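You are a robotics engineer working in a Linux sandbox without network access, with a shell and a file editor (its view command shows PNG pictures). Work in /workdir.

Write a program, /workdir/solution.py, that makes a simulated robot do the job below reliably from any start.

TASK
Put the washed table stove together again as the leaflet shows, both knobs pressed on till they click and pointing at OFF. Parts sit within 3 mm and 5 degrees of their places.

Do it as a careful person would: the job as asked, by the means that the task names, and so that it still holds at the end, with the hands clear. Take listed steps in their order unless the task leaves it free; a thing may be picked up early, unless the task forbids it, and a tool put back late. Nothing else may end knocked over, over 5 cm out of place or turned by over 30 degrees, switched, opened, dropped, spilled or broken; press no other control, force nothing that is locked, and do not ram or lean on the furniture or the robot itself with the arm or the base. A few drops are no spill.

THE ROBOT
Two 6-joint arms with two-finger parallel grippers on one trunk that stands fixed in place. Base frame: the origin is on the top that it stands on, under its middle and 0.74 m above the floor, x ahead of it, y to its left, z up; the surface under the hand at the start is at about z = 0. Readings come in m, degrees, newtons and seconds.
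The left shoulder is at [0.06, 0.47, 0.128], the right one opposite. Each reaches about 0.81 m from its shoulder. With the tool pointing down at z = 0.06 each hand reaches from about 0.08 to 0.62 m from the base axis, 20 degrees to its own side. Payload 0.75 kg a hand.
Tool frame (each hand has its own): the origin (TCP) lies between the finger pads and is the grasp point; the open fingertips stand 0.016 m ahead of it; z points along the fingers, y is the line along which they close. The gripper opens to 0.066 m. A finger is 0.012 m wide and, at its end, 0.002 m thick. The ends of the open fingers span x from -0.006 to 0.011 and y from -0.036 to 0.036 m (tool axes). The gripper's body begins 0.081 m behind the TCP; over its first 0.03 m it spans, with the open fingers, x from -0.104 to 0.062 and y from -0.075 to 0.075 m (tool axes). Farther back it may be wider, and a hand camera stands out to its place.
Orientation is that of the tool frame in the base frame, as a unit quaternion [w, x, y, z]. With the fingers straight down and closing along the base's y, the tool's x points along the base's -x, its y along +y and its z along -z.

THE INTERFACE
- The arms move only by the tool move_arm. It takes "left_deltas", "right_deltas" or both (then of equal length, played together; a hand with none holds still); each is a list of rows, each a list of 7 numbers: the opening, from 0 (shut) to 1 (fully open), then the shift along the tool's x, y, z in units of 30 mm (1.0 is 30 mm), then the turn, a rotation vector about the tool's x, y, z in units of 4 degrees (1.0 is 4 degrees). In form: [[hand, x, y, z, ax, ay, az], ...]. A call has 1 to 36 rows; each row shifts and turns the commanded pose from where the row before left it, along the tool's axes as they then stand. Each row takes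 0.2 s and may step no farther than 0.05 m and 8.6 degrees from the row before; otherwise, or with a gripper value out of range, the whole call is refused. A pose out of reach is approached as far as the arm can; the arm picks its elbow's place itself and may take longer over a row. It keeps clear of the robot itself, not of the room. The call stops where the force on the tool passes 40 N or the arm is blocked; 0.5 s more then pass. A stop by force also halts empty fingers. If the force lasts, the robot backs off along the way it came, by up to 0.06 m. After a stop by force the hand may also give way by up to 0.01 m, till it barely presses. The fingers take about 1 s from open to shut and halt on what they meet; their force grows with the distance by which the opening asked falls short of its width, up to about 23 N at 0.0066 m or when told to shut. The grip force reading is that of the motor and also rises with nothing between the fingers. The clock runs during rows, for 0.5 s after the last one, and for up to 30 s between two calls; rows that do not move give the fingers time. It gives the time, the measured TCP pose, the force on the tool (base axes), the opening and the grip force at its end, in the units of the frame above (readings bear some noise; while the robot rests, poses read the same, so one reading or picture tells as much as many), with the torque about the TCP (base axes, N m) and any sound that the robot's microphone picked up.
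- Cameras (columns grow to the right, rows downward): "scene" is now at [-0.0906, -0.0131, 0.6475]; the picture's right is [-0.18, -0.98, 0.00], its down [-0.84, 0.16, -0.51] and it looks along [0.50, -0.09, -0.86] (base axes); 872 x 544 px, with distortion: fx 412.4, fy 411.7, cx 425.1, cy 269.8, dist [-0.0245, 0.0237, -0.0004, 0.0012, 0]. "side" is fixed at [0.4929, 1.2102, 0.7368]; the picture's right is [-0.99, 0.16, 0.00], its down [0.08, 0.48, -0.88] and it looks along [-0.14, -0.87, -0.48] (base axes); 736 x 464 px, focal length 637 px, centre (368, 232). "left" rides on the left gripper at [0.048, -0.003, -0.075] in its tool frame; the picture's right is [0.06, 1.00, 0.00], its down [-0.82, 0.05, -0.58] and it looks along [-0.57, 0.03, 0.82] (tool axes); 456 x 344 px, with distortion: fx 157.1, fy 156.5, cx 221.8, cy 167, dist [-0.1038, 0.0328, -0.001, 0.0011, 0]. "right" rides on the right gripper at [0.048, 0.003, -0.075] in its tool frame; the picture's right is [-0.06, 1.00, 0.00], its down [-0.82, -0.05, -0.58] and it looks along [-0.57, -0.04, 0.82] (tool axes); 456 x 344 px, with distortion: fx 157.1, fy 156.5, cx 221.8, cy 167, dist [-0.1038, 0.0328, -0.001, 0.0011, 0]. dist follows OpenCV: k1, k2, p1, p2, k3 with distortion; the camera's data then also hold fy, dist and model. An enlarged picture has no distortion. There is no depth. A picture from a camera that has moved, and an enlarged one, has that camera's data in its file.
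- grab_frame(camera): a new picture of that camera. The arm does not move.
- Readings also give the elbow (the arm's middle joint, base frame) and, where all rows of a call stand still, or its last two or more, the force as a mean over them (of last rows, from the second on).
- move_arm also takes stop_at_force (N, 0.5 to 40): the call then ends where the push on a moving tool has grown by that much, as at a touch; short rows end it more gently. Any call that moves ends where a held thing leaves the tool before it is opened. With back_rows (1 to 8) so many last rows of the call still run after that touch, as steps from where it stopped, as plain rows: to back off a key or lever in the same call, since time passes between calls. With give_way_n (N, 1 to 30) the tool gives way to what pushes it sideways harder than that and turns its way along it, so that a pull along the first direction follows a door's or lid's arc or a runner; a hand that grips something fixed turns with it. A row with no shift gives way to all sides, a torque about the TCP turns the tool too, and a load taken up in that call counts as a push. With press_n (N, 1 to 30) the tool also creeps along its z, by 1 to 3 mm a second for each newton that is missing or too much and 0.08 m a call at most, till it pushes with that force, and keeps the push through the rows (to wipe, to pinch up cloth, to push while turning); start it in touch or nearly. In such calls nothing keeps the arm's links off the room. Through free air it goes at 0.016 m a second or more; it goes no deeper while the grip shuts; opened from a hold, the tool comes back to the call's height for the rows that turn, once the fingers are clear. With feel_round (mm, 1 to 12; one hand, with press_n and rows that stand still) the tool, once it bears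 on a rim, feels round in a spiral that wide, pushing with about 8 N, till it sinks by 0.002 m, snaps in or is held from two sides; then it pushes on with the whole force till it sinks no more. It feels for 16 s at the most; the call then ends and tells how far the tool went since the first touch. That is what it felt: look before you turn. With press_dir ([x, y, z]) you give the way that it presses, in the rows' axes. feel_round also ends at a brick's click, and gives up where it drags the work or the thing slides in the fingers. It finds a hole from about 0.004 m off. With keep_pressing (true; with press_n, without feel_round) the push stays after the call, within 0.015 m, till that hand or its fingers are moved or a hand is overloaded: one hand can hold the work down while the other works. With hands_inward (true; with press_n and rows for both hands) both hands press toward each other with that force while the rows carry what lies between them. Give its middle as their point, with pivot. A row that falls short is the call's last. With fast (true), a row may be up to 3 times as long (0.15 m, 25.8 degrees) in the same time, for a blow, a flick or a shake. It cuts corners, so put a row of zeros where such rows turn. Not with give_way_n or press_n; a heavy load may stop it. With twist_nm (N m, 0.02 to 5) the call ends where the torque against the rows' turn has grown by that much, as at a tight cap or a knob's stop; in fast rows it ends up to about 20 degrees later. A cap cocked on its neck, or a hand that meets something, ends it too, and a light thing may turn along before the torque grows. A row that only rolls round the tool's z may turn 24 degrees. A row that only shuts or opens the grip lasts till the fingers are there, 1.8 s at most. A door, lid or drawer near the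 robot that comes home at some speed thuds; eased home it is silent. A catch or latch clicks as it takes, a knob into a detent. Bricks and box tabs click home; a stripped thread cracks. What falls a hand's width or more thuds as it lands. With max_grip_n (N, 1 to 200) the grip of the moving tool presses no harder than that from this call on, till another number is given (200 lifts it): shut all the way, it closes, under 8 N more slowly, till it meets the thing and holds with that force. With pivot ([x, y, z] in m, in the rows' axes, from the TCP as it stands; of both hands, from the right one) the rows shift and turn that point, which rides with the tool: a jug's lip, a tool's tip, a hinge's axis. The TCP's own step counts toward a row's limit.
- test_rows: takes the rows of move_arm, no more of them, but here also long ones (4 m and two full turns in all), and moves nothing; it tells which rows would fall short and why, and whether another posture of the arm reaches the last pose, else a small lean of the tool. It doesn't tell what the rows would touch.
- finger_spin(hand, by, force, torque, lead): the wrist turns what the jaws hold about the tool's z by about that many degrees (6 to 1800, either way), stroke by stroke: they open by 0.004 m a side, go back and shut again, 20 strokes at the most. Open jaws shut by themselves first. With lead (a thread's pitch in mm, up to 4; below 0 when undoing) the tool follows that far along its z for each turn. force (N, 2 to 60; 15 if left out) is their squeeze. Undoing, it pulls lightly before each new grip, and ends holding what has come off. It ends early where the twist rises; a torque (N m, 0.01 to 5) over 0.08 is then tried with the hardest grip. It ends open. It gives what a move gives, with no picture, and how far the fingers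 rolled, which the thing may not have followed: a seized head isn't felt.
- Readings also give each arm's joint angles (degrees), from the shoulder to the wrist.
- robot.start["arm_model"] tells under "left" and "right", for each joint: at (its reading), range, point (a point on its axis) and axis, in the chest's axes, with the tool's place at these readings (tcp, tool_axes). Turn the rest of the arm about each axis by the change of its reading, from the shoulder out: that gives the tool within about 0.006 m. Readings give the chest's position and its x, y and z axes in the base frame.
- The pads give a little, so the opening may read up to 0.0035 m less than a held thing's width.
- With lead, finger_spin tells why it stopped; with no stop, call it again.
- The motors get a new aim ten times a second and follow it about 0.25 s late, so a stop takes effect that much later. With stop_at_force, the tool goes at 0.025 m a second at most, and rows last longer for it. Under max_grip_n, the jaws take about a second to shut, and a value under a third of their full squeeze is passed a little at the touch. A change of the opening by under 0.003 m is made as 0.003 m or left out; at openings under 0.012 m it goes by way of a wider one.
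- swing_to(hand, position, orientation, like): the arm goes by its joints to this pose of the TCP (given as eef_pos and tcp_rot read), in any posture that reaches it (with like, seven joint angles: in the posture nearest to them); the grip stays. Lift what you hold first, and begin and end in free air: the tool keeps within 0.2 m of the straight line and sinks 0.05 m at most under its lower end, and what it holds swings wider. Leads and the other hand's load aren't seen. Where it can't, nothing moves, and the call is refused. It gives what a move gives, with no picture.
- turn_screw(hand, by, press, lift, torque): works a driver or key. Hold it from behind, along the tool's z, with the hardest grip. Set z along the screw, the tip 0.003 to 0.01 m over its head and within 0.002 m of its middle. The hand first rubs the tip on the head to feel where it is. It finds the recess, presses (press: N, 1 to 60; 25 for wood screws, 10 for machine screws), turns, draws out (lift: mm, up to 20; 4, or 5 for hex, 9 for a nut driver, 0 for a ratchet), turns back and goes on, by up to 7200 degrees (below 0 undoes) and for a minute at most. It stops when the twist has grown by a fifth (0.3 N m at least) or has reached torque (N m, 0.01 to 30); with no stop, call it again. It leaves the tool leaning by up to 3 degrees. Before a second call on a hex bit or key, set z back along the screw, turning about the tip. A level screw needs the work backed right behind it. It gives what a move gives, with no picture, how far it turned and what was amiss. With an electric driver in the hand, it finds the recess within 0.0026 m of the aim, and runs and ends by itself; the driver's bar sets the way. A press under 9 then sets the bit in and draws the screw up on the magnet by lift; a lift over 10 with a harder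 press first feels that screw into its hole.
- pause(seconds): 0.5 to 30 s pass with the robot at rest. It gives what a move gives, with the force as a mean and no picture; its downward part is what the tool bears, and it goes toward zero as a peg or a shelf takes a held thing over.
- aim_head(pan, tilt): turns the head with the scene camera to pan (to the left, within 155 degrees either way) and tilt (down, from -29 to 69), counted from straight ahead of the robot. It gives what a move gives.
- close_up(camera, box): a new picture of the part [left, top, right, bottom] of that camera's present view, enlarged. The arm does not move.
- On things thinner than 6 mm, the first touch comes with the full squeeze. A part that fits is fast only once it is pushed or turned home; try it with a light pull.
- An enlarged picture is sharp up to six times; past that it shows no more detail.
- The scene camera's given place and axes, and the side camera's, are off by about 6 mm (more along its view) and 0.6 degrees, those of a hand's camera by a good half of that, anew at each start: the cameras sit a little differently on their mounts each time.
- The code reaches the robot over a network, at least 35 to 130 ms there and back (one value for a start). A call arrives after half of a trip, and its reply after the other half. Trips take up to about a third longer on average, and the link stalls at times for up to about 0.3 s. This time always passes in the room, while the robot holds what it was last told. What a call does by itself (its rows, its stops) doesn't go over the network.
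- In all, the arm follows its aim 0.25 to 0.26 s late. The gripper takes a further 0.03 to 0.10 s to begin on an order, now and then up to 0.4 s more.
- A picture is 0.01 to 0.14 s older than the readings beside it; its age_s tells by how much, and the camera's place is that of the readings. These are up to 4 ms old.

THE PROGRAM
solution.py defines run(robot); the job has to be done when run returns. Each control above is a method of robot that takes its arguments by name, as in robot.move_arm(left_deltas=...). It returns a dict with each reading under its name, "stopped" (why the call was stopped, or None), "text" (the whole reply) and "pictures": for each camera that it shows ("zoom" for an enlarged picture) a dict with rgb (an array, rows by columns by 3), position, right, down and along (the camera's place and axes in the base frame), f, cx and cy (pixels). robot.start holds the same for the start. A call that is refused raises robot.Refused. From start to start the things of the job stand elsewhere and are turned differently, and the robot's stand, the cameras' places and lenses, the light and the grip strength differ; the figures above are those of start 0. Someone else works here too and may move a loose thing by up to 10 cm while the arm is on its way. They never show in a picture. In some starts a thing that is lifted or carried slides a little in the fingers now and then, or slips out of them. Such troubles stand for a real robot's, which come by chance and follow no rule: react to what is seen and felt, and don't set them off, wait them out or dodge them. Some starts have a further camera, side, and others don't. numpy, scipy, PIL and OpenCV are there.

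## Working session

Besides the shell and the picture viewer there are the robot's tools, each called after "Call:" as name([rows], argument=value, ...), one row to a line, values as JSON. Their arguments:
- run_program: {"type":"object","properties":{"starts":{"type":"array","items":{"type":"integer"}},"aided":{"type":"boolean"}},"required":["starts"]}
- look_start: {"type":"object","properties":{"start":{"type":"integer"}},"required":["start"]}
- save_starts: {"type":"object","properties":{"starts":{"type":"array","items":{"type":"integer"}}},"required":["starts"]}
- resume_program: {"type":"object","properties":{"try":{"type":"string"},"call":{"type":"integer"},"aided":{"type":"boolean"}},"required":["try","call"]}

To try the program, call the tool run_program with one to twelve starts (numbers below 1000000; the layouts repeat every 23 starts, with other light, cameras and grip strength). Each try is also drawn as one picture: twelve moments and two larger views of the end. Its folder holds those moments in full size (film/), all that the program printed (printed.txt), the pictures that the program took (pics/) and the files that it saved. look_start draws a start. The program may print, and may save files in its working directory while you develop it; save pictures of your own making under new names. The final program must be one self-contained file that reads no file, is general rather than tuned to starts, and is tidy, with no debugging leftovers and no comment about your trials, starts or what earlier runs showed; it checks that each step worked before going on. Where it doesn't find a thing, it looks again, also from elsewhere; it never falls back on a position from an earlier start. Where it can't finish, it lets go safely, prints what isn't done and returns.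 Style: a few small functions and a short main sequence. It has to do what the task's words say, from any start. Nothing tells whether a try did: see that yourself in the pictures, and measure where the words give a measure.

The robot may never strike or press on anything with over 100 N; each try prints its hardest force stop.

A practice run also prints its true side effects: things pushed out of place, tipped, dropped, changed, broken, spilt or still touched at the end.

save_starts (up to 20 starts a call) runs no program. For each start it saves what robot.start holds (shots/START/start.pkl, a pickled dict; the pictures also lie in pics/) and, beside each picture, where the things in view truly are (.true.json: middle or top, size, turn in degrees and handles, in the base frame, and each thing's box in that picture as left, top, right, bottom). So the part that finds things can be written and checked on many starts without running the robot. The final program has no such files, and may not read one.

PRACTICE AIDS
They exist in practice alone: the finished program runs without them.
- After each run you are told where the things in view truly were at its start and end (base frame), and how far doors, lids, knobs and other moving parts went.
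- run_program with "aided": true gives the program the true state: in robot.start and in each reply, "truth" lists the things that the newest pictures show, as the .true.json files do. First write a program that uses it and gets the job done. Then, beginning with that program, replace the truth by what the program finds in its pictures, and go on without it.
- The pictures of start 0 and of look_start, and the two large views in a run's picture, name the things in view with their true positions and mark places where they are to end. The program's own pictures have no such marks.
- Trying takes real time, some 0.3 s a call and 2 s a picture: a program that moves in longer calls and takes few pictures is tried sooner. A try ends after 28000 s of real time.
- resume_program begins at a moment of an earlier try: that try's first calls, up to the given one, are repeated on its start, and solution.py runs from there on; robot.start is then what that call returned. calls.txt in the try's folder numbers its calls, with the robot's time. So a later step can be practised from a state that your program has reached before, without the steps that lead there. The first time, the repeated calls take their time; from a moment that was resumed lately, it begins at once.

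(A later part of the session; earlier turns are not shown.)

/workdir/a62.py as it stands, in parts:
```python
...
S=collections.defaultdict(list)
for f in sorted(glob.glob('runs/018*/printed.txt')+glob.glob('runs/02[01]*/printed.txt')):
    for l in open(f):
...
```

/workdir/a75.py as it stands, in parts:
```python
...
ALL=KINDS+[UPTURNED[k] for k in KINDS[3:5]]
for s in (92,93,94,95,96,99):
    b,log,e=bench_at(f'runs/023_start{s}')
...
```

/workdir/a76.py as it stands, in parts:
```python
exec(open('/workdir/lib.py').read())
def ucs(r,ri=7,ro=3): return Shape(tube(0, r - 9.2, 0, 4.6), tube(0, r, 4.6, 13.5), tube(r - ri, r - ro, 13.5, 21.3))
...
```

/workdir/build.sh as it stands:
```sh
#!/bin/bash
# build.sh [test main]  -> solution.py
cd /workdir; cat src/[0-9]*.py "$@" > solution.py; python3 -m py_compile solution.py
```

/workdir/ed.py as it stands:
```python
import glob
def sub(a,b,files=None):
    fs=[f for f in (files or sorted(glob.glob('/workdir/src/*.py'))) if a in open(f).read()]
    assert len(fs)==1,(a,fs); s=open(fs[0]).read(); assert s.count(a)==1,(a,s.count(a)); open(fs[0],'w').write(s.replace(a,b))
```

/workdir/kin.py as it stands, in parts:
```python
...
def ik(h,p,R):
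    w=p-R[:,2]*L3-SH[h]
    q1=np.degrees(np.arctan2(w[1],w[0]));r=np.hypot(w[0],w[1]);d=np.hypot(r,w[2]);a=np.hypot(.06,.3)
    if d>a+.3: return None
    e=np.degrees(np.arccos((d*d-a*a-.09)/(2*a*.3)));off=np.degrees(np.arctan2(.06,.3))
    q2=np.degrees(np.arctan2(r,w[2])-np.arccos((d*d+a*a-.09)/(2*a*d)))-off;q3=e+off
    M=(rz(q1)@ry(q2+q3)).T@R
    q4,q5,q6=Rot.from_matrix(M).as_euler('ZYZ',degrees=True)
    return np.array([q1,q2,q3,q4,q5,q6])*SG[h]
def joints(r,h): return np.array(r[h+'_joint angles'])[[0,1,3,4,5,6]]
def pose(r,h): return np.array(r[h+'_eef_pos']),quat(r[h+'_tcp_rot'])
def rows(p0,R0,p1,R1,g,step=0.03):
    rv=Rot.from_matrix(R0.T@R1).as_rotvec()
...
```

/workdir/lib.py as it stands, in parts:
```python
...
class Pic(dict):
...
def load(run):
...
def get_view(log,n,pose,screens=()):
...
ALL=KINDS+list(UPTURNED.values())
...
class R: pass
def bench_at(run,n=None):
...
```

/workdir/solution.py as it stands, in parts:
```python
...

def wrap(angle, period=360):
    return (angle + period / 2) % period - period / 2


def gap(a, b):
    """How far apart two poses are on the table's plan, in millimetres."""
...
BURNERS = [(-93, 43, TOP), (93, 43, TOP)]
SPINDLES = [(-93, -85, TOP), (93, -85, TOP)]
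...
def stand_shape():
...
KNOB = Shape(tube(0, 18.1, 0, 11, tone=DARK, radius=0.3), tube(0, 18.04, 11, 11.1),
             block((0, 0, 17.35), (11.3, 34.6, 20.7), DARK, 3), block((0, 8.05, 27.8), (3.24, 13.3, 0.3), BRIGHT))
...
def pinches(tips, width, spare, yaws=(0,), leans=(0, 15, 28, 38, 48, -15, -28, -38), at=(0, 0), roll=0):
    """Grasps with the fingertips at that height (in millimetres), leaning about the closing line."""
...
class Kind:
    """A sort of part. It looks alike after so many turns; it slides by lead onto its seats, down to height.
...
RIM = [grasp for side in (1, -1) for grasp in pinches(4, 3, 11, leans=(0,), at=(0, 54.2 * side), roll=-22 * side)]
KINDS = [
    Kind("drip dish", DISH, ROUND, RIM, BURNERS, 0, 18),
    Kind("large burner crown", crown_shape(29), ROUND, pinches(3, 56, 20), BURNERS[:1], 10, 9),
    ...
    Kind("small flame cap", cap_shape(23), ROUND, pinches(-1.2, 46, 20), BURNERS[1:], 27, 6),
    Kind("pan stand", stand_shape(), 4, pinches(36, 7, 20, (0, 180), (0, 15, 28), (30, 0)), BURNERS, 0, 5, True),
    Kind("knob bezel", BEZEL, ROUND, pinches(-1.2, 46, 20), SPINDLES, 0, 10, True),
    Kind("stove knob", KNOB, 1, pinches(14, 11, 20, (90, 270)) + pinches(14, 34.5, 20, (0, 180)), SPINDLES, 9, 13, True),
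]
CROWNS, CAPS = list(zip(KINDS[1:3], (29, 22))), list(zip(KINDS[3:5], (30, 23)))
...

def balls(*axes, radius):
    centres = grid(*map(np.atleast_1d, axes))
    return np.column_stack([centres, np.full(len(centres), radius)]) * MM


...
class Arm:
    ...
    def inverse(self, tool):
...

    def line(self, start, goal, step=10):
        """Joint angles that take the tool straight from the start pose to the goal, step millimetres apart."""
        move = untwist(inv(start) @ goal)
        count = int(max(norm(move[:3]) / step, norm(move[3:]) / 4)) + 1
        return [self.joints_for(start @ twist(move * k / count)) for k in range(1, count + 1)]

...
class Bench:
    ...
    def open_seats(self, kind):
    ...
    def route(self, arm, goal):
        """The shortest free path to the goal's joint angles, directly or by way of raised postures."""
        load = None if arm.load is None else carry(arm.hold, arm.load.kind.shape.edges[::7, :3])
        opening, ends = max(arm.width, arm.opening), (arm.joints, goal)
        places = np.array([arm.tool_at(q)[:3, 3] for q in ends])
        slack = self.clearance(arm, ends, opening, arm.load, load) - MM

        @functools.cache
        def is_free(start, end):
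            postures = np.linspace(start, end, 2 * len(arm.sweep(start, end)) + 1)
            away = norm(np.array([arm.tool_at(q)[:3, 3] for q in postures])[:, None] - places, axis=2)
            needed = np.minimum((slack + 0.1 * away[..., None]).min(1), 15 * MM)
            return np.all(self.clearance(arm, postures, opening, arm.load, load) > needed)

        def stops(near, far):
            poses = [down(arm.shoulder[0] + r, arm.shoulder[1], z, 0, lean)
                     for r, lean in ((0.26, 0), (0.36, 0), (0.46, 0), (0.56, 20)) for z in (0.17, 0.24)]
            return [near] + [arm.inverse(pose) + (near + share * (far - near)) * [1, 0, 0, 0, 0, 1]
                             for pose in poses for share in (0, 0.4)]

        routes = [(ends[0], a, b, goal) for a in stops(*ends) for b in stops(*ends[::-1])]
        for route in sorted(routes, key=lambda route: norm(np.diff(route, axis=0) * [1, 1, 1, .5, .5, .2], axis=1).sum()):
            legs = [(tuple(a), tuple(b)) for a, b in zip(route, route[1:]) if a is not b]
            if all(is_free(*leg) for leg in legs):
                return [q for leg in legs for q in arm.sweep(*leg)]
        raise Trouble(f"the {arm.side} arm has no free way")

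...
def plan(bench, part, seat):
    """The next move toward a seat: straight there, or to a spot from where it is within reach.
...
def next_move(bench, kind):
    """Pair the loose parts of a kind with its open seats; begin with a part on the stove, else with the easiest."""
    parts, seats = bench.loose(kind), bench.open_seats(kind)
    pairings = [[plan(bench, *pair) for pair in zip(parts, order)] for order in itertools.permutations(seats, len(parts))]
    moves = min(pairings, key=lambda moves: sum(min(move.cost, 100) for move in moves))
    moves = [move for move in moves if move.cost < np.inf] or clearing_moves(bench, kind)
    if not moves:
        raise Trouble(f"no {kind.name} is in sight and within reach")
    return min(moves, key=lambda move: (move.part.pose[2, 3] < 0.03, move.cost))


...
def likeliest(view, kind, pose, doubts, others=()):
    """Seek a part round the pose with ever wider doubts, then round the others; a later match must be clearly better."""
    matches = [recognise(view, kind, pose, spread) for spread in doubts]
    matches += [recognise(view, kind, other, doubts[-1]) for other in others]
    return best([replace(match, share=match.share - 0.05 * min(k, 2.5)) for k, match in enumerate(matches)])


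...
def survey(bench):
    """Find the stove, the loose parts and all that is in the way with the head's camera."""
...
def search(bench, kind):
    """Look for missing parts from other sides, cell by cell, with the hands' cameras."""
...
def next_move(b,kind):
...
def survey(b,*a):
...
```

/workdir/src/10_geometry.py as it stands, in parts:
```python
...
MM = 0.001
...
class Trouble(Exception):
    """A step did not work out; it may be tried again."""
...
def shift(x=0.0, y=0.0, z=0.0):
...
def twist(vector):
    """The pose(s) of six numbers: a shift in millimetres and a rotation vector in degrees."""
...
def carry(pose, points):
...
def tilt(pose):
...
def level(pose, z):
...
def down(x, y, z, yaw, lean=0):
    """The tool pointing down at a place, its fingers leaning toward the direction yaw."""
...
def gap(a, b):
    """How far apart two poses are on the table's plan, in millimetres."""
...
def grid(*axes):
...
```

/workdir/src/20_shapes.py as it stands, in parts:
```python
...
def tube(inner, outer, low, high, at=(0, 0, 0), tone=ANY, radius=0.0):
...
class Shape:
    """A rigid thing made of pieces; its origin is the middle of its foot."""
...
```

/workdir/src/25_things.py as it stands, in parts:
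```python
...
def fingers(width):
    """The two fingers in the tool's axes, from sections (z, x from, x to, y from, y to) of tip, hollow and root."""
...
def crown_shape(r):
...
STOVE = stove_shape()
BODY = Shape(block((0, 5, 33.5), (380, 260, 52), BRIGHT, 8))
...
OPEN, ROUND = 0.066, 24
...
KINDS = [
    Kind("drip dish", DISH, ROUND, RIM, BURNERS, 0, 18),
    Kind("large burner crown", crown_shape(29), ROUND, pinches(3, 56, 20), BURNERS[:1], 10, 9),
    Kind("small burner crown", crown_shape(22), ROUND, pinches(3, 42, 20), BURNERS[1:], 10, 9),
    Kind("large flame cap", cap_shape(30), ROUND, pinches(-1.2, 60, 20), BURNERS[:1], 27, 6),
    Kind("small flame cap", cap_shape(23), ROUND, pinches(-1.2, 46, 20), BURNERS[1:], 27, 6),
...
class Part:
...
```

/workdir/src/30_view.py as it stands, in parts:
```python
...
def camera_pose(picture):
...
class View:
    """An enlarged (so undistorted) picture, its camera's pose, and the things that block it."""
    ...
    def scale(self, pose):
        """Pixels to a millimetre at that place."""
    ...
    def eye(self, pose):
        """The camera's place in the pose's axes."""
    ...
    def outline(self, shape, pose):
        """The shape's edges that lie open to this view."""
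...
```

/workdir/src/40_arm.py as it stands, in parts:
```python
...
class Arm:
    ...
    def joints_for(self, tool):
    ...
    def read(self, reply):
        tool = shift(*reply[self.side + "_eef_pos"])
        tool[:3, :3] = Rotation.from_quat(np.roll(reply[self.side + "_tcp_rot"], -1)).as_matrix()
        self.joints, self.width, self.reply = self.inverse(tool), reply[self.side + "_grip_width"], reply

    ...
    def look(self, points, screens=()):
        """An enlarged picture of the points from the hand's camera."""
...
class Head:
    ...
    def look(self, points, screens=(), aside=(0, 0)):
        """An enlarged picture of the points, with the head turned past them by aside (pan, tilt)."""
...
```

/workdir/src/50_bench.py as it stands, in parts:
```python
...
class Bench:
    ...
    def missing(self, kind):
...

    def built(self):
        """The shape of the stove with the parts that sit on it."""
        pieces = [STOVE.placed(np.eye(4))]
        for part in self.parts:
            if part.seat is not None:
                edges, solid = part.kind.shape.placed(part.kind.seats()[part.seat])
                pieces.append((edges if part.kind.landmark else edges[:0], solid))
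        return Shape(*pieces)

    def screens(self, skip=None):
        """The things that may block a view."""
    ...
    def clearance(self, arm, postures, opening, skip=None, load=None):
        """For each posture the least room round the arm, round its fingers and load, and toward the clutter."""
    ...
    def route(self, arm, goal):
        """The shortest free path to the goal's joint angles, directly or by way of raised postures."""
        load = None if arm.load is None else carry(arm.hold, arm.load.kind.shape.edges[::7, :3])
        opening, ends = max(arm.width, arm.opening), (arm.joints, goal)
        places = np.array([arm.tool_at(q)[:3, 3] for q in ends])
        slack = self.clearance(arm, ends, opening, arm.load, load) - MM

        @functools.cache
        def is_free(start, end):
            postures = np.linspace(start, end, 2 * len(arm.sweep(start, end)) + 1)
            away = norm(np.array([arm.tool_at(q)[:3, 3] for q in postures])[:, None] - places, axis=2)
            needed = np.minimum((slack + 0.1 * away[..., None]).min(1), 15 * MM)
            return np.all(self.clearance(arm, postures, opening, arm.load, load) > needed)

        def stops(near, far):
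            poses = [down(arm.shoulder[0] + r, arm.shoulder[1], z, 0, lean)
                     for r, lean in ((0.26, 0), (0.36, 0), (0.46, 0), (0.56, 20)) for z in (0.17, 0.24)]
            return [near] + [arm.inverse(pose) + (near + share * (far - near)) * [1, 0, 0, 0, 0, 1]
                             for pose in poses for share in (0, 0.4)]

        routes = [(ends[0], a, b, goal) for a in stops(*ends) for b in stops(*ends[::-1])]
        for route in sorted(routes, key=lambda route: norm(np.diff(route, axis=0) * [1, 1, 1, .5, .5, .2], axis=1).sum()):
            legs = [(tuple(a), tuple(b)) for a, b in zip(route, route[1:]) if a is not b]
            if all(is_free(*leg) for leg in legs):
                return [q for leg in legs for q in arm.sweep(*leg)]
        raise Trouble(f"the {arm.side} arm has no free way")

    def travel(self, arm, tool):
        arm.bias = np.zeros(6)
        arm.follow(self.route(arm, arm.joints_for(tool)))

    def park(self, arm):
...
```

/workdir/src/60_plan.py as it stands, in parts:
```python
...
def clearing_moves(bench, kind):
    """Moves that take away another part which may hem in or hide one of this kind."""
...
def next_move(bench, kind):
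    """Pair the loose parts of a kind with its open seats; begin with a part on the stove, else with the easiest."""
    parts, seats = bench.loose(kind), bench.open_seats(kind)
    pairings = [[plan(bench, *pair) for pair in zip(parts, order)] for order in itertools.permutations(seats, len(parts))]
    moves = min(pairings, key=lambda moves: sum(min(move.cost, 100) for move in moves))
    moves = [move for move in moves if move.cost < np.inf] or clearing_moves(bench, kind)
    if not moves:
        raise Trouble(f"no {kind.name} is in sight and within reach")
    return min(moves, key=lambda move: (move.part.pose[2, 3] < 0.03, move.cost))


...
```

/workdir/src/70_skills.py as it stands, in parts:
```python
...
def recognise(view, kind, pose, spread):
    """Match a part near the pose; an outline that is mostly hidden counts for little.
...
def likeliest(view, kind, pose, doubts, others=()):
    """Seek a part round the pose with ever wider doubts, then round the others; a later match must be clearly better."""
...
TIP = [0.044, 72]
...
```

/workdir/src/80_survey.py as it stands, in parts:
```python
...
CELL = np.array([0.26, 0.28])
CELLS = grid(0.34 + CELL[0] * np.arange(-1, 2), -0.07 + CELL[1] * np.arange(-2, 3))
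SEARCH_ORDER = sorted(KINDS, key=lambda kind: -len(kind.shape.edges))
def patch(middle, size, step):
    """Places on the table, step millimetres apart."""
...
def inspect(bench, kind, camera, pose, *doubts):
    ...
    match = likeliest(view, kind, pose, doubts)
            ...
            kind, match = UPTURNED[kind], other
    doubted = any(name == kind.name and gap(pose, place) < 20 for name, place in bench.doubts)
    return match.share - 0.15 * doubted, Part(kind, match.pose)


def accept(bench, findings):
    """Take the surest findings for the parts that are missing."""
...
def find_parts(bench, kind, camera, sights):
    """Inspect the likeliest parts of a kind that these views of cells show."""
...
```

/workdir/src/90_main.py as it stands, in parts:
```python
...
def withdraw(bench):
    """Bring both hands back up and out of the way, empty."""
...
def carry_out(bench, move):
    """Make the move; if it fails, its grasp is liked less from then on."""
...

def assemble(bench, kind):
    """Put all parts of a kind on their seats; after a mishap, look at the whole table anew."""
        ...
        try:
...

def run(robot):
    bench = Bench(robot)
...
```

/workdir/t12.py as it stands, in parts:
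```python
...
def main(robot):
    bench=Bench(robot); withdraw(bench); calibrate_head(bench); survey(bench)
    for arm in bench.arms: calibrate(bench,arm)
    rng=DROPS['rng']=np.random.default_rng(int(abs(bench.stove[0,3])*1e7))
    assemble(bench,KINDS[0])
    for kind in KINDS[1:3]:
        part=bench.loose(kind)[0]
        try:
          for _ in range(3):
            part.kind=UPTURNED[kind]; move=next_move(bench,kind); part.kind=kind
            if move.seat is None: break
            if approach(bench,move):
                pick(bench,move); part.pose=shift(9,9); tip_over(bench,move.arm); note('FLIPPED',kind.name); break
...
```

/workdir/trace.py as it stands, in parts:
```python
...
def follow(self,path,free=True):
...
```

View /workdir/v/a.png

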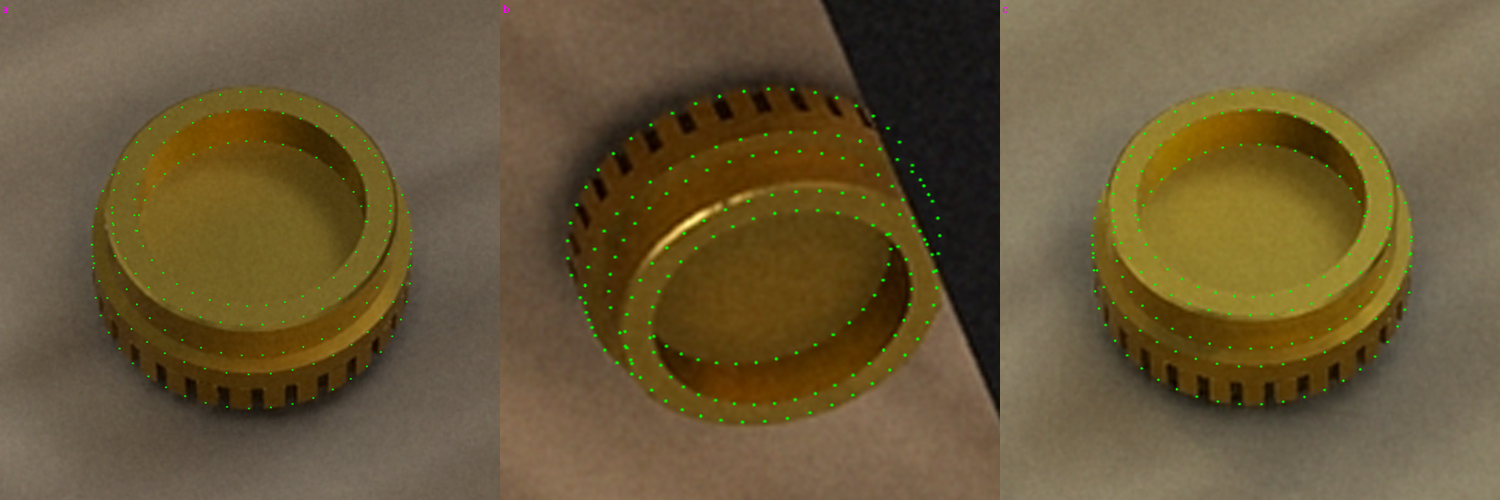

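```bash
cd /workdir; cp -r src src_old6; python3 - <<'EOF'
from ed import sub
sub('''def crown_shape(r):
    return Shape(tube(0, r - 3, 0.5, 10), tube''','''def crown_shape(r, skirt):
    return Shape(tube(0, skirt, 0.5, 10), tube''')
sub('''def upturned_crown_shape(r):
    return Shape(tube(0, r - 9.2, 0, 4.6), tube(0, r, 4.6, 13.5), tube(r - 7, r - 3, 13.5, 21.3))
''','''def upturned_crown_shape(r, skirt):
    return Shape(tube(0, r - 9.2, 0, 4.6), tube(0, r, 4.6, 13.5), tube(skirt - 4.2, skirt, 13.5, 21.3))
''')
sub('crown_shape(29), ROUND','crown_shape(29, 26), ROUND')
sub('crown_shape(22), ROUND','crown_shape(22, 20), ROUND')
sub('''CROWNS, CAPS = list(zip(KINDS[1:3], (29, 22))), list(zip(KINDS[3:5], (30, 23)))
UPTURNED = {kind: replace(kind, shape=shape(r))
            for kinds, shape in ((CROWNS, upturned_crown_shape), (CAPS, upturned_cap_shape)) for kind, r in kinds}
''','''UNDERSIDES = upturned_crown_shape(29, 26), upturned_crown_shape(22, 20), upturned_cap_shape(30), upturned_cap_shape(23)
UPTURNED = {kind: replace(kind, shape=shape) for kind, shape in zip(KINDS[1:5], UNDERSIDES)}
''')
sub('for kind, r in CAPS}','for kind, r in zip(KINDS[3:5], (30, 23))}')
sub('''TIP = [0.044, 72]


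''','')
sub('down(*spot[:2, 3], TIP[0], yaw, TIP[1])','down(*spot[:2, 3], 0.062, yaw, 85)')
EOF
cat > a77.py <<'EOF'
exec(open('/workdir/lib.py').read())
K=KINDS[2]; V={'19':replace(K,shape=crown_shape(22,19)),'20':K,'up':UPTURNED[K]}; R={True:[],False:[],'hand':[]}
for run in sorted(glob.glob('runs/022_start*')):
    log,e=load(run); seen=set(); st=e['states'][sorted(e['states'])[1]]
    for f in e['fits']:
        n=f[0]
        if f[1]==K.name and n not in seen:
            seen.add(n); side=log[n][1].get('camera'); scr=[]
            if side!='scene':
                w=[r[side+'_grip_width'] for _,_,r in log[:n] if side+'_grip_width' in r][-1]; scr=[(fingers(w),f[2]@inv(st['arms'][side=='right']['mount']))]
            v=get_view(log,n,f[2],scr); T=[t for t in log[n][2]['truth'] if t['name']==f[1]]
            real=bool(T) and norm(T[0]['centre'][:2]-f[3][:2,3])<0.012
            ms=[likeliest(v,k,f[3],[f[7]]) for k in V.values()]
            err=[(carry(m.pose,np.array([[0,0,T[0]['size'][2]/2]]))[0]-T[0]['centre'])*1000 if real else np.zeros(3) for m in ms[:2]]
            R[bool(real) if side=='scene' else 'hand'].append([m.share for m in ms]+[norm(x[:2]) for x in err]+[x[2] for x in err])
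np.set_printoptions(precision=2)
for k,r in R.items(): print(k,len(r)); print(np.percentile(r,[0,50,100],axis=0))
EOF
python3 a77.py
cat > a78.py <<'EOF'
exec(open('/workdir/lib.py').read())
b,log,e=bench_at('runs/024_start108')
for arm in b.arms[1:]:
    arm.joints=arm.joints_for(down(0.3, arm.shoulder[1] * 0.88, 0.36, 0))
    for cell in CELLS[(CELLS[:, 1] > 0) == (arm.side == "left")]:
        tools = [down(*cell, 0.24, yaw) @ shift(x=0.2) for yaw in range(0, 360, 20)]
        costs = b.costs(arm, [[tool] for tool in tools], OPEN)
        if costs.min()>2: print(arm.side,cell*1000,'inf'); continue
        q=arm.joints_for(tools[costs.argmin()])
        try: n=len(b.route(arm,q)); arm.joints=q
        except Trouble as t: n=str(t)
        print(arm.side,cell*1000,round(costs.min(),1),q,b.clearance(arm,[q],OPEN)[0]*1000,n)
EOF
python3 a78.py
```

```text
True 17
[[ 0.63  0.72  0.28  0.47  0.47  0.20  0.19]
 [ 0.73  0.82  0.35  1.16  1.20  0.35  0.36]
 [ 0.81  0.87  0.49  1.86  1.82  0.56  0.68]]
False 35
[[ 0.15  0.18  0.19  0.00  0.00  0.00  0.00]
 [ 0.31  0.31  0.27  0.00  0.00  0.00  0.00]
 [ 0.48  0.51  0.51  0.00  0.00  0.00  0.00]]
hand 74
[[ 0.00  0.00  0.00  0.00  0.00  0.00  0.00]
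 [ 0.82  0.81  0.41  1.54  1.54  0.93  0.93]
 [ 0.94  0.94  0.63  5.73  5.73  3.35  3.36]]
right [  80.0 -630.0] 0.7 [-166.0  -42.6  122.6    0.5   99.9 -122.5] [  28.0   52.1  981.3] the right arm has no free way
right [  80.0 -350.0] 0.9 [  -3.4  -35.5  118.9    0.5   96.5 -139.9] [  28.0   70.0  982.6] 22
right [ 80.0 -70.0] 0.1 [109.6 -22.9 110.2   0.5  92.5  53.1] [  28.0   70.0  203.3] 15
right [ 340.0 -630.0] 0.0 [-14.6 -43.9 123.2   0.5 100.6  28.8] [  28.0   52.1  981.0] 19
right [ 340.0 -350.0] 0.0 [ 28.5 -49.1 125.3   0.5 103.7  11.9] [  23.7   69.0  980.0] 10
right [340.0 -70.0] 0.0 [ 51.4 -13.6 102.1   0.5  91.4  -5.2] [  28.0   70.0  156.6] 7
right [ 600.0 -630.0] 0.1 [-4.8  5.4 80.5  0.5 93.9 38.6] [  28.0   52.1  985.9] 16
right [ 600.0 -350.0] 0.0 [ 8.1 -0.9 88.5  0.5 92.4 -8.5] [  28.0   70.0  986.0] 10
right [600.0 -70.0] 0.1 [ 34.9  24.2  53.3   0.5 102.4  -1.6] [  28.0   70.0  984.3] 8
```

```bash
cd /workdir; python3 - <<'EOF'
from ed import sub
sub('''    def built(self):''','''    def doubt(self, part):
        """How often a hand has failed to find such a part where this one seems to lie."""
        return sum(name == part.kind.name and gap(part.pose, place) < 20 for name, place in self.doubts)

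    def built(self):''')
sub('''    doubted = any(name == kind.name and gap(pose, place) < 20 for name, place in bench.doubts)
    return match.share - 0.15 * doubted, Part(kind, match.pose)
''','''    part = Part(kind, match.pose)
    return match.share - 0.15 * (bench.doubt(part) > 0), part
''')
sub('''    moves = [move for move in moves if move.cost < np.inf] or clearing_moves(bench, kind)
''','''    moves = [move for move in moves if move.cost < np.inf]
    if all(bench.doubt(move.part) > 1 for move in moves):
        moves = clearing_moves(bench, kind) or moves
''')
sub('''        """The shortest free path to the goal's joint angles, directly or by way of raised postures."""''',
'''        """The shortest free path to the goal's joint angles, directly or by way of raised postures; else None."""''')
sub('''        raise Trouble(f"the {arm.side} arm has no free way")

    def travel(self, arm, tool):
        arm.bias = np.zeros(6)
        arm.follow(self.route(arm, arm.joints_for(tool)))
''','''        return None

    def travel(self, arm, tool):
        path = self.route(arm, arm.joints_for(tool))
        if path is None:
            raise Trouble(f"the {arm.side} arm has no free way")
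        arm.bias = np.zeros(6)
        arm.follow(path)
''')
sub('''    for arm in bench.arms:
        for cell in CELLS[(CELLS[:, 1] > 0) == (arm.side == "left")]:
            tools = [down(*cell, 0.24, yaw) @ shift(x=0.2) for yaw in range(0, 360, 20)]
            costs = bench.costs(arm, [[tool] for tool in tools], OPEN)
            if bench.missing(kind) and costs.min() < 2:
                bench.travel(arm, tools[costs.argmin()])
                view = arm.look(patch(cell, CELL + 0.2, 40), bench.screens())
                accept(bench, find_parts(bench, kind, arm, [(view, cell)]))
        bench.park(arm)
''','''    for cell in CELLS:
        arm = bench.arms[int(cell[1] < 0)]
        tools = [down(*cell, 0.24, yaw) @ shift(x=0.2) for yaw in range(0, 360, 20)]
        costs = bench.costs(arm, [[tool] for tool in tools], OPEN)
        tool = tools[costs.argmin()]
        if bench.missing(kind) and costs.min() < 2 and bench.route(arm, arm.joints_for(tool)):
            bench.travel(arm, tool)
            view = arm.look(patch(cell, CELL + 0.2, 40), bench.screens())
            accept(bench, find_parts(bench, kind, arm, [(view, cell)]))
            bench.park(arm)
''')
EOF
cat > a79.py <<'EOF'
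exec(open('/workdir/lib.py').read())
import re,time
D=[]
for run in sorted(glob.glob('runs/02[34]_start*')):
    log,e=load(run)
    AL=ALL if '024' in run else KINDS+[UPTURNED[k] for k in KINDS[3:5]]
    for l in open(run+'/printed.txt'):
        m=re.match(r'\[(\d+)\] DROP ([a-z ]+) \[([^\]]*)\]',l)
        if not m: continue
        n0,name,p=int(m[1]),m[2],np.array(m[3].split(),float)*MM
        F=[f for f in e['fits'] if f[0]>n0 and f[1]==name and f[7] is not None and tuple(f[7])==(2,)*6]
        if not F or F[0][0]>n0+130: continue
        n=F[0][0]-2; T=[t for t in log[n][2]['truth'] if t['name']==name]
        if not T: continue
        t=min(T,key=lambda t:norm(t['centre'][:2]-p[:2]))
        st=e['states'][min(k for k in e['states'] if k>n)]
        pic=log[n][2]['pictures']['zoom']; pic2=log[n+2][2]['pictures']['zoom']
        k=[i for i,k in enumerate(KINDS) if k.name==name][0]
        order=[x.name for x in SEARCH_ORDER]
        parts=[(AL[i].name,P,s) for i,P,s in st['parts'] if s is not None or order.index(AL[i].name)<order.index(name)]
        D.append(dict(run=run[5:],n=n,k=k,pose=shift(*p),t=t,pic=pic,cam=camera_pose(pic)@st['head'],stove=st['stove'],parts=parts,old=max(F[:2],key=lambda f:f[5])[4:6]))
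pickle.dump([dict(d,pic=dict(d['pic'])) for d in D],open('fallen.pkl','wb'))
for d in D: print(d['run'],d['n'],KINDS[d['k']].name,d['t']['tilt'],round(norm(d['t']['centre'][:2]-d['pose'][:2,3])*1000),'old %.2f'%d['old'][1],(carry(d['old'][0],np.array([[0,0,KINDS[d['k']].shape.high[2]/2]]))[0]-d['t']['centre'])*1000,round(tilt(d['old'][0])))
EOF
python3 a79.py
```

```text
023_start100 395 pan stand 0 31 old 0.77 [-1.6 -0.2 -0.1] 0
023_start100 512 pan stand 40 40 old 0.30 [ -3.1   2.4 -16.8] 47
023_start101 209 drip dish 0 11 old 0.81 [-0.2  0.4 -0.5] 0
023_start101 396 large burner crown 25 0 old 0.67 [  1.9   4.6  11.0] 25
023_start101 582 large flame cap 180 68 old 0.72 [-10.4  -6.6  22.3] 6
023_start101 866 pan stand 20 12 old 0.81 [ 0.5  0.2 -1.3] 20
023_start102 218 drip dish 4 1 old 0.75 [ 0.6 -1.1 -0.8] 4
023_start102 377 drip dish 0 1 old 0.72 [-0.1 -1.2 -0.5] 0
023_start102 535 large burner crown 0 27 old 0.75 [ 0.0 -1.2 13.3] 0
023_start102 718 large flame cap 0 1 old 0.70 [ 1.1 -1.0 10.6] 2
023_start102 867 pan stand 27 19 old 0.79 [-113.3  479.3   -0.5] 27
023_start102 984 pan stand 27 14 old 0.79 [ 0.7 -0.7 -0.5] 27
023_start103 216 drip dish 60 20 old 0.82 [ 220.9 -343.9  -23.8] 20
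023_start103 374 drip dish 20 17 old 0.82 [-1.1  0.1 -0.8] 20
023_start103 654 large burner crown 180 113 old 0.33 [-17.4  -3.0  31.3] 19
023_start92 218 drip dish 39 22 old 0.79 [ 0.0  0.5  0.0] 39
023_start92 377 drip dish 17 68 old 0.78 [ 0.3  0.6 -0.2] 17
023_start92 603 large flame cap 140 28 old 0.78 [ 4.0 -8.0  7.2] 41
023_start93 247 drip dish 0 18 old 0.82 [ 0.3  0.9 -0.7] 0
023_start93 405 large burner crown 180 47 old 0.55 [-0.1  0.0  7.4] 8
023_start94 210 drip dish 4 0 old 0.75 [-104.9  276.3    2.3] 13
023_start94 365 drip dish 13 7 old 0.75 [ 0.1 -1.7 -0.7] 13
023_start94 585 large flame cap 30 1 old 0.61 [10.4 -0.8 -9.2] 26
023_start95 210 drip dish 3 1 old 0.70 [ 0.4 -0.3 -1.4] 3
023_start95 336 drip dish 4 12 old 0.67 [ 0.9 -0.1 -0.6] 4
023_start95 522 large burner crown 121 20 old 0.32 [ 49.1 -13.0   1.7] 48
023_start96 213 drip dish 0 4 old 0.76 [ 1.3 -0.2 -0.6] 0
023_start96 341 drip dish 3 1 old 0.74 [ 0.7 -0.6 -0.8] 3
023_start96 529 large burner crown 0 30 old 0.75 [ 0.7 -0.6 12.8] 0
023_start96 686 small burner crown 0 97 old 0.41 [-49.2  50.7  82.5] 11
023_start96 826 large flame cap 150 66 old 0.73 [-3.7  3.5 16.8] 26
023_start97 212 drip dish 45 35 old 0.67 [-50.6 229.6  28.9] 3
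023_start97 388 drip dish 3 1 old 0.69 [-112.4 -120.0   -3.5] 0
023_start97 840 large flame cap 0 7 old 0.65 [-7.9 -2.9 13.7] 7
023_start97 1068 small flame cap 12 3 old 0.77 [-0.4 -0.4  6.9] 13
023_start97 1182 pan stand 0 16 old 0.82 [ 0.8  1.2 -1.4] 0
023_start98 321 drip dish 40 13 old 0.84 [-0.8  1.0  1.7] 41
023_start99 213 drip dish 0 60 old 0.80 [ 95.4 386.9  -1.0] 0
023_start99 605 small flame cap 180 4 old 0.86 [ 1.4 -1.5  8.6] 1
024_start104 941 large flame cap 180 20 old 0.77 [-4.6 -0.7 16.6] 7
024_start105 590 large flame cap 180 26 old 0.78 [-5.7 -2.9 15.4] 7
024_start106 867 small flame cap 180 37 old 0.69 [-24.4  23.6  39.0] 6
024_start107 828 large flame cap 0 26 old 0.82 [-1.7 -0.9 12.9] 1
024_start108 1024 large flame cap 102 39 old 0.56 [  7.3  30.5  19.5] 49
024_start109 825 large flame cap 94 32 old 0.78 [  3.3   8.1  10.6] 26
024_start111 834 large flame cap 96 41 old 0.77 [11.0 -5.3  1.9] 39
```

```bash
cd /workdir; cat > a80.py <<'EOF'
exec(open('/workdir/lib.py').read())
import time
D=pickle.load(open('fallen.pkl','rb')); KN={k.name:k for k in KINDS}
H={'drip dish':14,'large burner crown':21.5,'small burner crown':21.5,'large flame cap':10,'small flame cap':10,'pan stand':48}
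def old(view,kind,pose):
    random, guesses = np.random.default_rng(0), [pose]
    for z in np.linspace(0, min(pose[2, 3], 0.09), 150):
        guesses.append(level(pose, z) @ twist(random.normal(size=6) * (25, 25, 0, 15, 15, 10)))
    return [recognise(view, kind, guess, (8, 8, 8, 6, 6, 4)) for guess in guesses]
def new(view,kind,pose,N=400,keep=40):
    random, found = np.random.default_rng(0), []
    shifts = twist(grid(*[np.arange(-64, 65, 4)] * 2, [0], [0], [0], [0]))
    for _ in range(N):
        guess = level(pose, 0) @ twist(random.normal(size=6) * (0, 0, 0, 30, 30, 10))
        guess = shift(z=random.choice([0, 0, 0.02, 0.06]) - carry(guess, kind.shape.edges[:, :3])[:, 2].min()) @ guess
        scores = view.scores(kind.shape.outline(view.eye(guess)), guess, shifts @ guess, 2.5 * view.scale(guess), 60)
        found.append((scores.max(), shifts[scores.argmax()] @ guess))
    found.sort(key=lambda item: -item[0])
    return [recognise(view, kind, guess, (5, 5, 8, 6, 6, 4)) for guess in [pose] + [g for _, g in found[:keep]]]
sel=[d for d in D if 10<d['t']['tilt']<170 or d['t']['centre'][2]>.05]
for d in sel[int(sys.argv[1])::2]:
    kind=KINDS[d['k']]; v=View(Pic(d['pic']),d['cam'],[(BODY,d['stove']),(STOVE,d['stove'])]+[(KN[n].shape,P) for n,P,s in d['parts']])
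    out=f"{d['run']} {kind.name[:11]} {d['t']['tilt']}"
    for f in (old,new):
        t=time.time(); ms=f(v,kind,d['pose']); m=max(ms,key=lambda m:m.share-any(n==kind.name and s is not None and norm((P-m.pose)[:3,3])<.025 for n,P,s in d['parts']))
        out+=f" | {m.share:.2f} {norm(carry(m.pose,np.array([[0,0,H[kind.name]/2000]]))[0]-d['t']['centre'])*1000:5.1f} {tilt(m.pose):3.0f} {time.time()-t:3.0f}s"
    print(out,flush=True)
EOF
(python3 a80.py 0 > v/o0.txt &  python3 a80.py 1 > v/o1.txt; wait); cat v/o0.txt v/o1.txt | sort -k2,3
```

```text
023_start102 drip dish 0 | 0.88   1.0   0  16s | 0.88   1.0   0   6s
023_start102 drip dish 4 | 0.88   1.4   4  18s | 0.87   1.4   4   8s
023_start103 drip dish 20 | 0.88   1.8  20  19s | 0.86   1.4  20   7s
023_start103 drip dish 60 | 0.90   0.6  59  16s | 0.89   2.4  60   7s
023_start92 drip dish 17 | 0.95   0.6  17  18s | 0.95   0.6  17   8s
023_start92 drip dish 39 | 0.91   1.4  39  17s | 0.90   2.3  39   7s
023_start94 drip dish 13 | 0.98   1.8  13  17s | 0.99   1.8  13   8s
023_start94 drip dish 4 | 0.88   0.9   4  16s | 0.88   1.1   4   7s
023_start95 drip dish 3 | 0.79   1.4   3  15s | 0.80   1.4   3   6s
023_start95 drip dish 4 | 0.74   1.0   4  15s | 0.75   0.8   4   6s
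023_start96 drip dish 0 | 0.89   1.3   0  16s | 0.89   1.4   0   7s
023_start96 drip dish 3 | 0.89   1.0   3  15s | 0.89   1.0   3   8s
023_start97 drip dish 3 | 0.84   0.9   3  15s | 0.84   1.0   3   6s
023_start97 drip dish 45 | 0.82   2.6  45  18s | 0.81   3.8  45   8s
023_start98 drip dish 40 | 0.82   2.4  41  17s | 0.84   4.6  41   7s
023_start101 large burne 25 | 0.68   0.7  25  12s | 0.67   0.4  25   5s
023_start95 large burne 121 | 0.36  65.3  48  15s | 0.55  75.9  47   6s
023_start102 large flame 0 | 0.73   4.9   2  13s | 0.52  69.0  78   4s
023_start92 large flame 140 | 0.76   5.7  41  10s | 0.66   2.5  38   4s
023_start94 large flame 30 | 0.65  11.0  29  11s | 0.58  12.9  42   4s
023_start96 large flame 150 | 0.83   6.9  31  10s | 0.83   9.1  31   4s
024_start108 large flame 102 | 0.39  67.0  20  13s | 0.69   2.5  77   5s
024_start109 large flame 94 | 0.79   4.8  26  13s | 0.77   2.9  26   4s
024_start111 large flame 96 | 0.52  64.5  53  14s | 0.79  11.2  39   5s
023_start100 pan stand 40 | 0.37  66.6  51  61s | 0.32  80.0  78  30s
023_start101 pan stand 20 | 0.32  42.5  47  61s | 0.27  83.3  45  28s
023_start102 pan stand 27 | 0.79   1.3  27  57s | 0.79   1.2  27  28s
023_start102 pan stand 27 | 0.81   1.1  27  65s | 0.29  44.3  50  27s
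023_start97 small flame 12 | 0.79   1.2  12   7s | 0.44  65.1  84   4s
```

```bash
cd /workdir; cat > a81.py <<'EOF'
exec(open('/workdir/lib.py').read())
for run in sorted(glob.glob('runs/0[12]*_start*')):
    if not os.path.exists(run+'/log.pkl') or run[5:8]<'015': continue
    log,e=pickle.load(open(run+'/log.pkl','rb'))
    for n,(name,k,r) in enumerate(log):
        if name=='move_arm' and r.get('stopped') and 'left the tool' in r['stopped']:
            side='left' if 'left_deltas' in k else 'right'
            print(run[5:],n,[round(log[j][2].get(side+'_grip_width',-1)*1000,1) for j in range(n-1,n+4)],[log[j][0][:5] for j in range(n+1,n+4)])
EOF
python3 a81.py
```

```text
015_start31 132 [2.0, 0.0, 11.9, 11.9, 11.9] ['move_', 'move_', 'swing']
016_start35 355 [58.1, 0.0, 11.9, 11.9, 11.9] ['move_', 'move_', 'swing']
016_start36 254 [59.3, 0.0, 12.0, 12.0, 12.0] ['move_', 'move_', 'swing']
016_start38 284 [-1000, 0.0, 0.0, 0.0, 0.0] ['move_', 'swing', 'move_']
016_start39 358 [58.6, 0.0, 12.2, 12.2, 12.2] ['move_', 'move_', 'swing']
018_start34 304 [54.8, 0.0, 12.0, 12.0, 12.0] ['move_', 'move_', 'swing']
018_start34 565 [-1000, 0.0, 0.0, 0.0, 0.0] ['move_', 'swing', 'move_']
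018_start37 138 [-1000, 0.0, 0.0, 0.0, 0.0] ['move_', 'swing', 'move_']
018_start37 249 [1.8, 0.0, 12.0, 12.0, 12.0] ['move_', 'move_', 'swing']
018_start37 358 [1.8, 0.0, 0.0, 0.0, 0.0] ['move_', 'swing', 'move_']
018_start49 136 [-1000, 0.0, 0.0, 0.0, 0.0] ['move_', 'swing', 'move_']
019_start56 170 [-1000, 0.0, 12.1, 12.1, 12.1] ['move_', 'move_', 'swing']
020_start60 350 [-1000, 0.0, 0.0, 0.0, 0.0] ['move_', 'swing', 'move_']
020_start65 425 [6.6, 0.0, 12.0, 12.0, 12.0] ['move_', 'move_', 'swing']
022_start60 171 [2.6, 0.0, 11.9, 11.9, 11.9] ['move_', 'move_', 'swing']
022_start60 391 [59.1, 0.0, 11.9, 11.9, 11.9] ['move_', 'move_', 'swing']
022_start60 560 [6.6, 0.0, 0.0, 0.0, 0.0] ['move_', 'swing', 'move_']
023_start97 868 [58.6, 0.0, 11.9, 11.9, 11.9] ['move_', 'move_', 'swing']
023_start98 138 [1.7, 0.0, 0.0, 0.0, 0.0] ['move_', 'swing', 'move_']
023_start98 375 [1.7, 0.0, 0.0, 0.0, 0.0] ['move_', 'swing', 'move_']
023_start99 267 [2.4, 0.0, 12.0, 12.0, 12.0] ['move_', 'move_', 'swing']
024_start104 172 [2.7, 0.0, 0.0, 0.0, 0.0] ['move_', 'swing', 'move_']
```

```bash
cd /workdir; ./build.sh; awk 'length>120{print FILENAME":"FNR": "length}' src/*.py; python3 -m pyflakes solution.py 2>&1 | head; python3 - <<'EOF'
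import ast,collections,re
s=open('solution.py').read(); t=ast.parse(s); W=collections.Counter(re.findall(r'\w+',s))
for n in ast.walk(t):
    if isinstance(n,(ast.FunctionDef,ast.ClassDef)):
        if W[n.name]<2: print('unused',n.name)
        if isinstance(n,ast.FunctionDef):
            if n.end_lineno-n.lineno>20: print('long',n.name,n.end_lineno-n.lineno+1)
            body=ast.unparse(n); 
            for a in n.args.args:
                if len(re.findall(r'\b'+a.arg+r'\b',body))<2 and a.arg!='self': print('unused arg',n.name,a.arg)
    if isinstance(n,ast.Name) and isinstance(n.ctx,ast.Store) and W[n.id]<2: print('unused var',n.id)
    if isinstance(n,ast.alias) and W[n.asname or n.name]<2: print('import',n.name)
print(len(s.splitlines()))
EOF
for f in src/*.py; do echo $f; tail -c 60 $f | cat -A | tail -3; done
```

```text
src/25_things.py:116: 121
src/50_bench.py:128: 122
src/60_plan.py:83: 122
src/70_skills.py:24: 121
python3.13: No module named pyflakes
unused wrap
long lathe 26
long refine 22
long seat 22
long assemble 22
unused run
long route 26
1432
src/10_geometry.py
eshgrid(*axes, indexing="ij"), -1).reshape(-1, len(axes))$
$
$
src/20_shapes.py
eturn points[seen], along[seen], out[seen], tone[seen, 0]$
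$
$
src/25_things.py
        return self.kind in UPTURNED.values()$
$
$
src/30_view.py
ape, hunt(view, shape, pose, spread, blur), spread, pose)$
$
$
src/40_arm.py
View(picture, camera_pose(picture) @ self.mount, screens)$
$
$
src/50_bench.py
f.travel(arm, down(0.3, arm.shoulder[1] * 0.88, 0.36, 0))$
$
$
src/60_plan.py
    return goals[costs.argmin()]$
$
$
src/70_skills.py
    else:$
        part.pose = pose$
$
src/80_survey.py
            bench.park(arm)$
$
$
src/90_main.py
ppress(Trouble, robot.Refused):$
            withdraw(bench)$
```

```bash
cd /workdir; python3 - <<'EOF'
from ed import sub
sub('''def wrap(angle, period=360):
    return (angle + period / 2) % period - period / 2


''','')
open('rec.py','a').write('\ndef wrap(angle, period=360): return (angle + period / 2) % period - period / 2\n')
sub('''    Kind("stove knob", KNOB, 1, pinches(14, 11, 20, (90, 270)) + pinches(14, 34.5, 20, (0, 180)), SPINDLES, 9, 13, True),
''','''    Kind("stove knob", KNOB, 1, BLADE, SPINDLES, 9, 13, True),
''')
sub('''KINDS = [
''','''PRONG = pinches(36, 7, 20, (0, 180), (0, 15, 28), (30, 0))
BLADE = pinches(14, 11, 20, (90, 270)) + pinches(14, 34.5, 20, (0, 180))
KINDS = [
''')
sub('stand_shape(), 4, pinches(36, 7, 20, (0, 180), (0, 15, 28), (30, 0)), BURNERS','stand_shape(), 4, PRONG, BURNERS')
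sub('''        for route in sorted(routes, key=lambda route: norm(np.diff(route, axis=0) * [1, 1, 1, .5, .5, .2], axis=1).sum()):
''','''        for route in sorted(routes, key=effort):
''')
sub('''def balls(*axes, radius):''','''def effort(path):
    """The length of a path of joint angles; the wrist's joints count for less."""
    return norm(np.diff(path, axis=0) * [1, 1, 1, 0.5, 0.5, 0.2], axis=1).sum()


def balls(*axes, radius):''')
sub('''        def stops(near, far):
            poses = [down(arm.shoulder[0] + r, arm.shoulder[1], z, 0, lean)
                     for r, lean in ((0.26, 0), (0.36, 0), (0.46, 0), (0.56, 20)) for z in (0.17, 0.24)]
            return [near] + [arm.inverse(pose) + (near + share * (far - near)) * [1, 0, 0, 0, 0, 1]
                             for pose in poses for share in (0, 0.4)]

        routes = [(ends[0], a, b, goal) for a in stops(*ends) for b in stops(*ends[::-1])]
''','''        routes = [(ends[0], a, b, goal) for a in arm.stops(*ends) for b in arm.stops(*ends[::-1])]
''')
sub('''    def line(self, start, goal, step=10):''','''    def stops(self, near, far):
        """The posture near, and raised postures by way of which the arm may go from there to far."""
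        poses = [down(self.shoulder[0] + r, self.shoulder[1], z, 0, lean)
                 for r, lean in ((0.26, 0), (0.36, 0), (0.46, 0), (0.56, 20)) for z in (0.17, 0.24)]
        return [near] + [self.inverse(pose) + (near + share * (far - near)) * [1, 0, 0, 0, 0, 1]
                         for pose in poses for share in (0, 0.4)]

    def line(self, start, goal, step=10):''')
sub('''    pairings = [[plan(bench, *pair) for pair in zip(parts, order)] for order in itertools.permutations(seats, len(parts))]
''','''    pairings = [[plan(bench, part, seat) for part, seat in zip(parts, order)]
                for order in itertools.permutations(seats, len(parts))]
''')
sub('''"""Seek a part round the pose with ever wider doubts, then round the others; a later match must be clearly better."""''',
    '''"""Seek a part round the pose with ever wider doubts, then round the others; later matches count for less."""''')
sub('''        part.pose = pose

''' if False else '''    else:
        part.pose = pose

''','''    else:
        part.pose = pose


''')
s=open('src/90_main.py').read(); a=s.index('def assemble'); b=s.index('def run(')
s=s[:a]+'''def advance(bench, kind):
    """Make the next move that a kind of part calls for."""
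    if bench.missing(kind):
        search(bench, kind)
    move = next_move(bench, kind)
    carry_out(bench, move)
    if move.part.kind.name != kind.name:
        raise Trouble(f"the {move.part.kind.name} was in the way")


def assemble(bench, kind):
    """Put all parts of a kind on their seats; after a mishap, look at the whole table anew."""
    mishap = bench.missing(kind) > 0
    for _ in range(15):
        try:
            if mishap:
                withdraw(bench)
                survey(bench)
            if bench.open_seats(kind):
                advance(bench, kind)
            mishap = False
        except (Trouble, bench.robot.Refused) as trouble:
            print(f"Looking again: {trouble}.")
            mishap = True
        if not mishap and not bench.open_seats(kind):
            return
    raise Trouble(f"the {kind.name} could not be put on")


'''+s[b:]
open('src/90_main.py','w').write(s)
EOF
./build.sh; awk 'length>120{print FILENAME":"FNR": "length}' solution.py; python3 - <<'EOF'
import re
s=open('/workdir/solution.py').read()
print(re.findall(r'[^\n]\n{1,2}(?:def |class |@|# ---)[^\n]*',s)[:60].__len__(), [x for x in re.findall(r'[^\n]*\n{1,2}(?:def |class |# ---)[^\n]*',s) if x and not x.startswith(('\n','@','# ---'))])
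print(re.findall(r'\n{4,}.*',s))
EOF
sed -i "s/^ALL=KINDS+\[UPTURNED.*//; s/for s in (92,93,94,95,96,99)/for s in (108,111,104)/; s/023_start/024_start/" a75.py; python3 a75.py; python3 a78.py | head -3
```

```text
10 []
[]
108 no small burner crown is in sight and within reach [('pan stand', 365), ('pan stand', 526), ('stove knob', 665), ('stove knob', 588), ('small flame cap', 371), ('knob bezel', 528), ('knob bezel', 761)]
111 large flame cap 0 -> large flame cap left 4.2 [ 427.6  334.2   19.1] [ 184.1   63.5   87.0] 0.7
104 pan stand 0 -> pan stand left 1.0 [ 118.9  238.7    0.3] [202.3 -65.0  60.0] 0.1Traceback (most recent call last):
  File "/workdir/a78.py", line 10, in <module>
    try: n=len(b.route(arm,q)); arm.joints=q
           ~~~^^^^^^^^^^^^^^^^
TypeError: object of type 'NoneType' has no len()
```

```bash
cd /workdir; ./build.sh; cp -r src src_old7; cp solution.py final_v1.py
```

```text
(no output)
```

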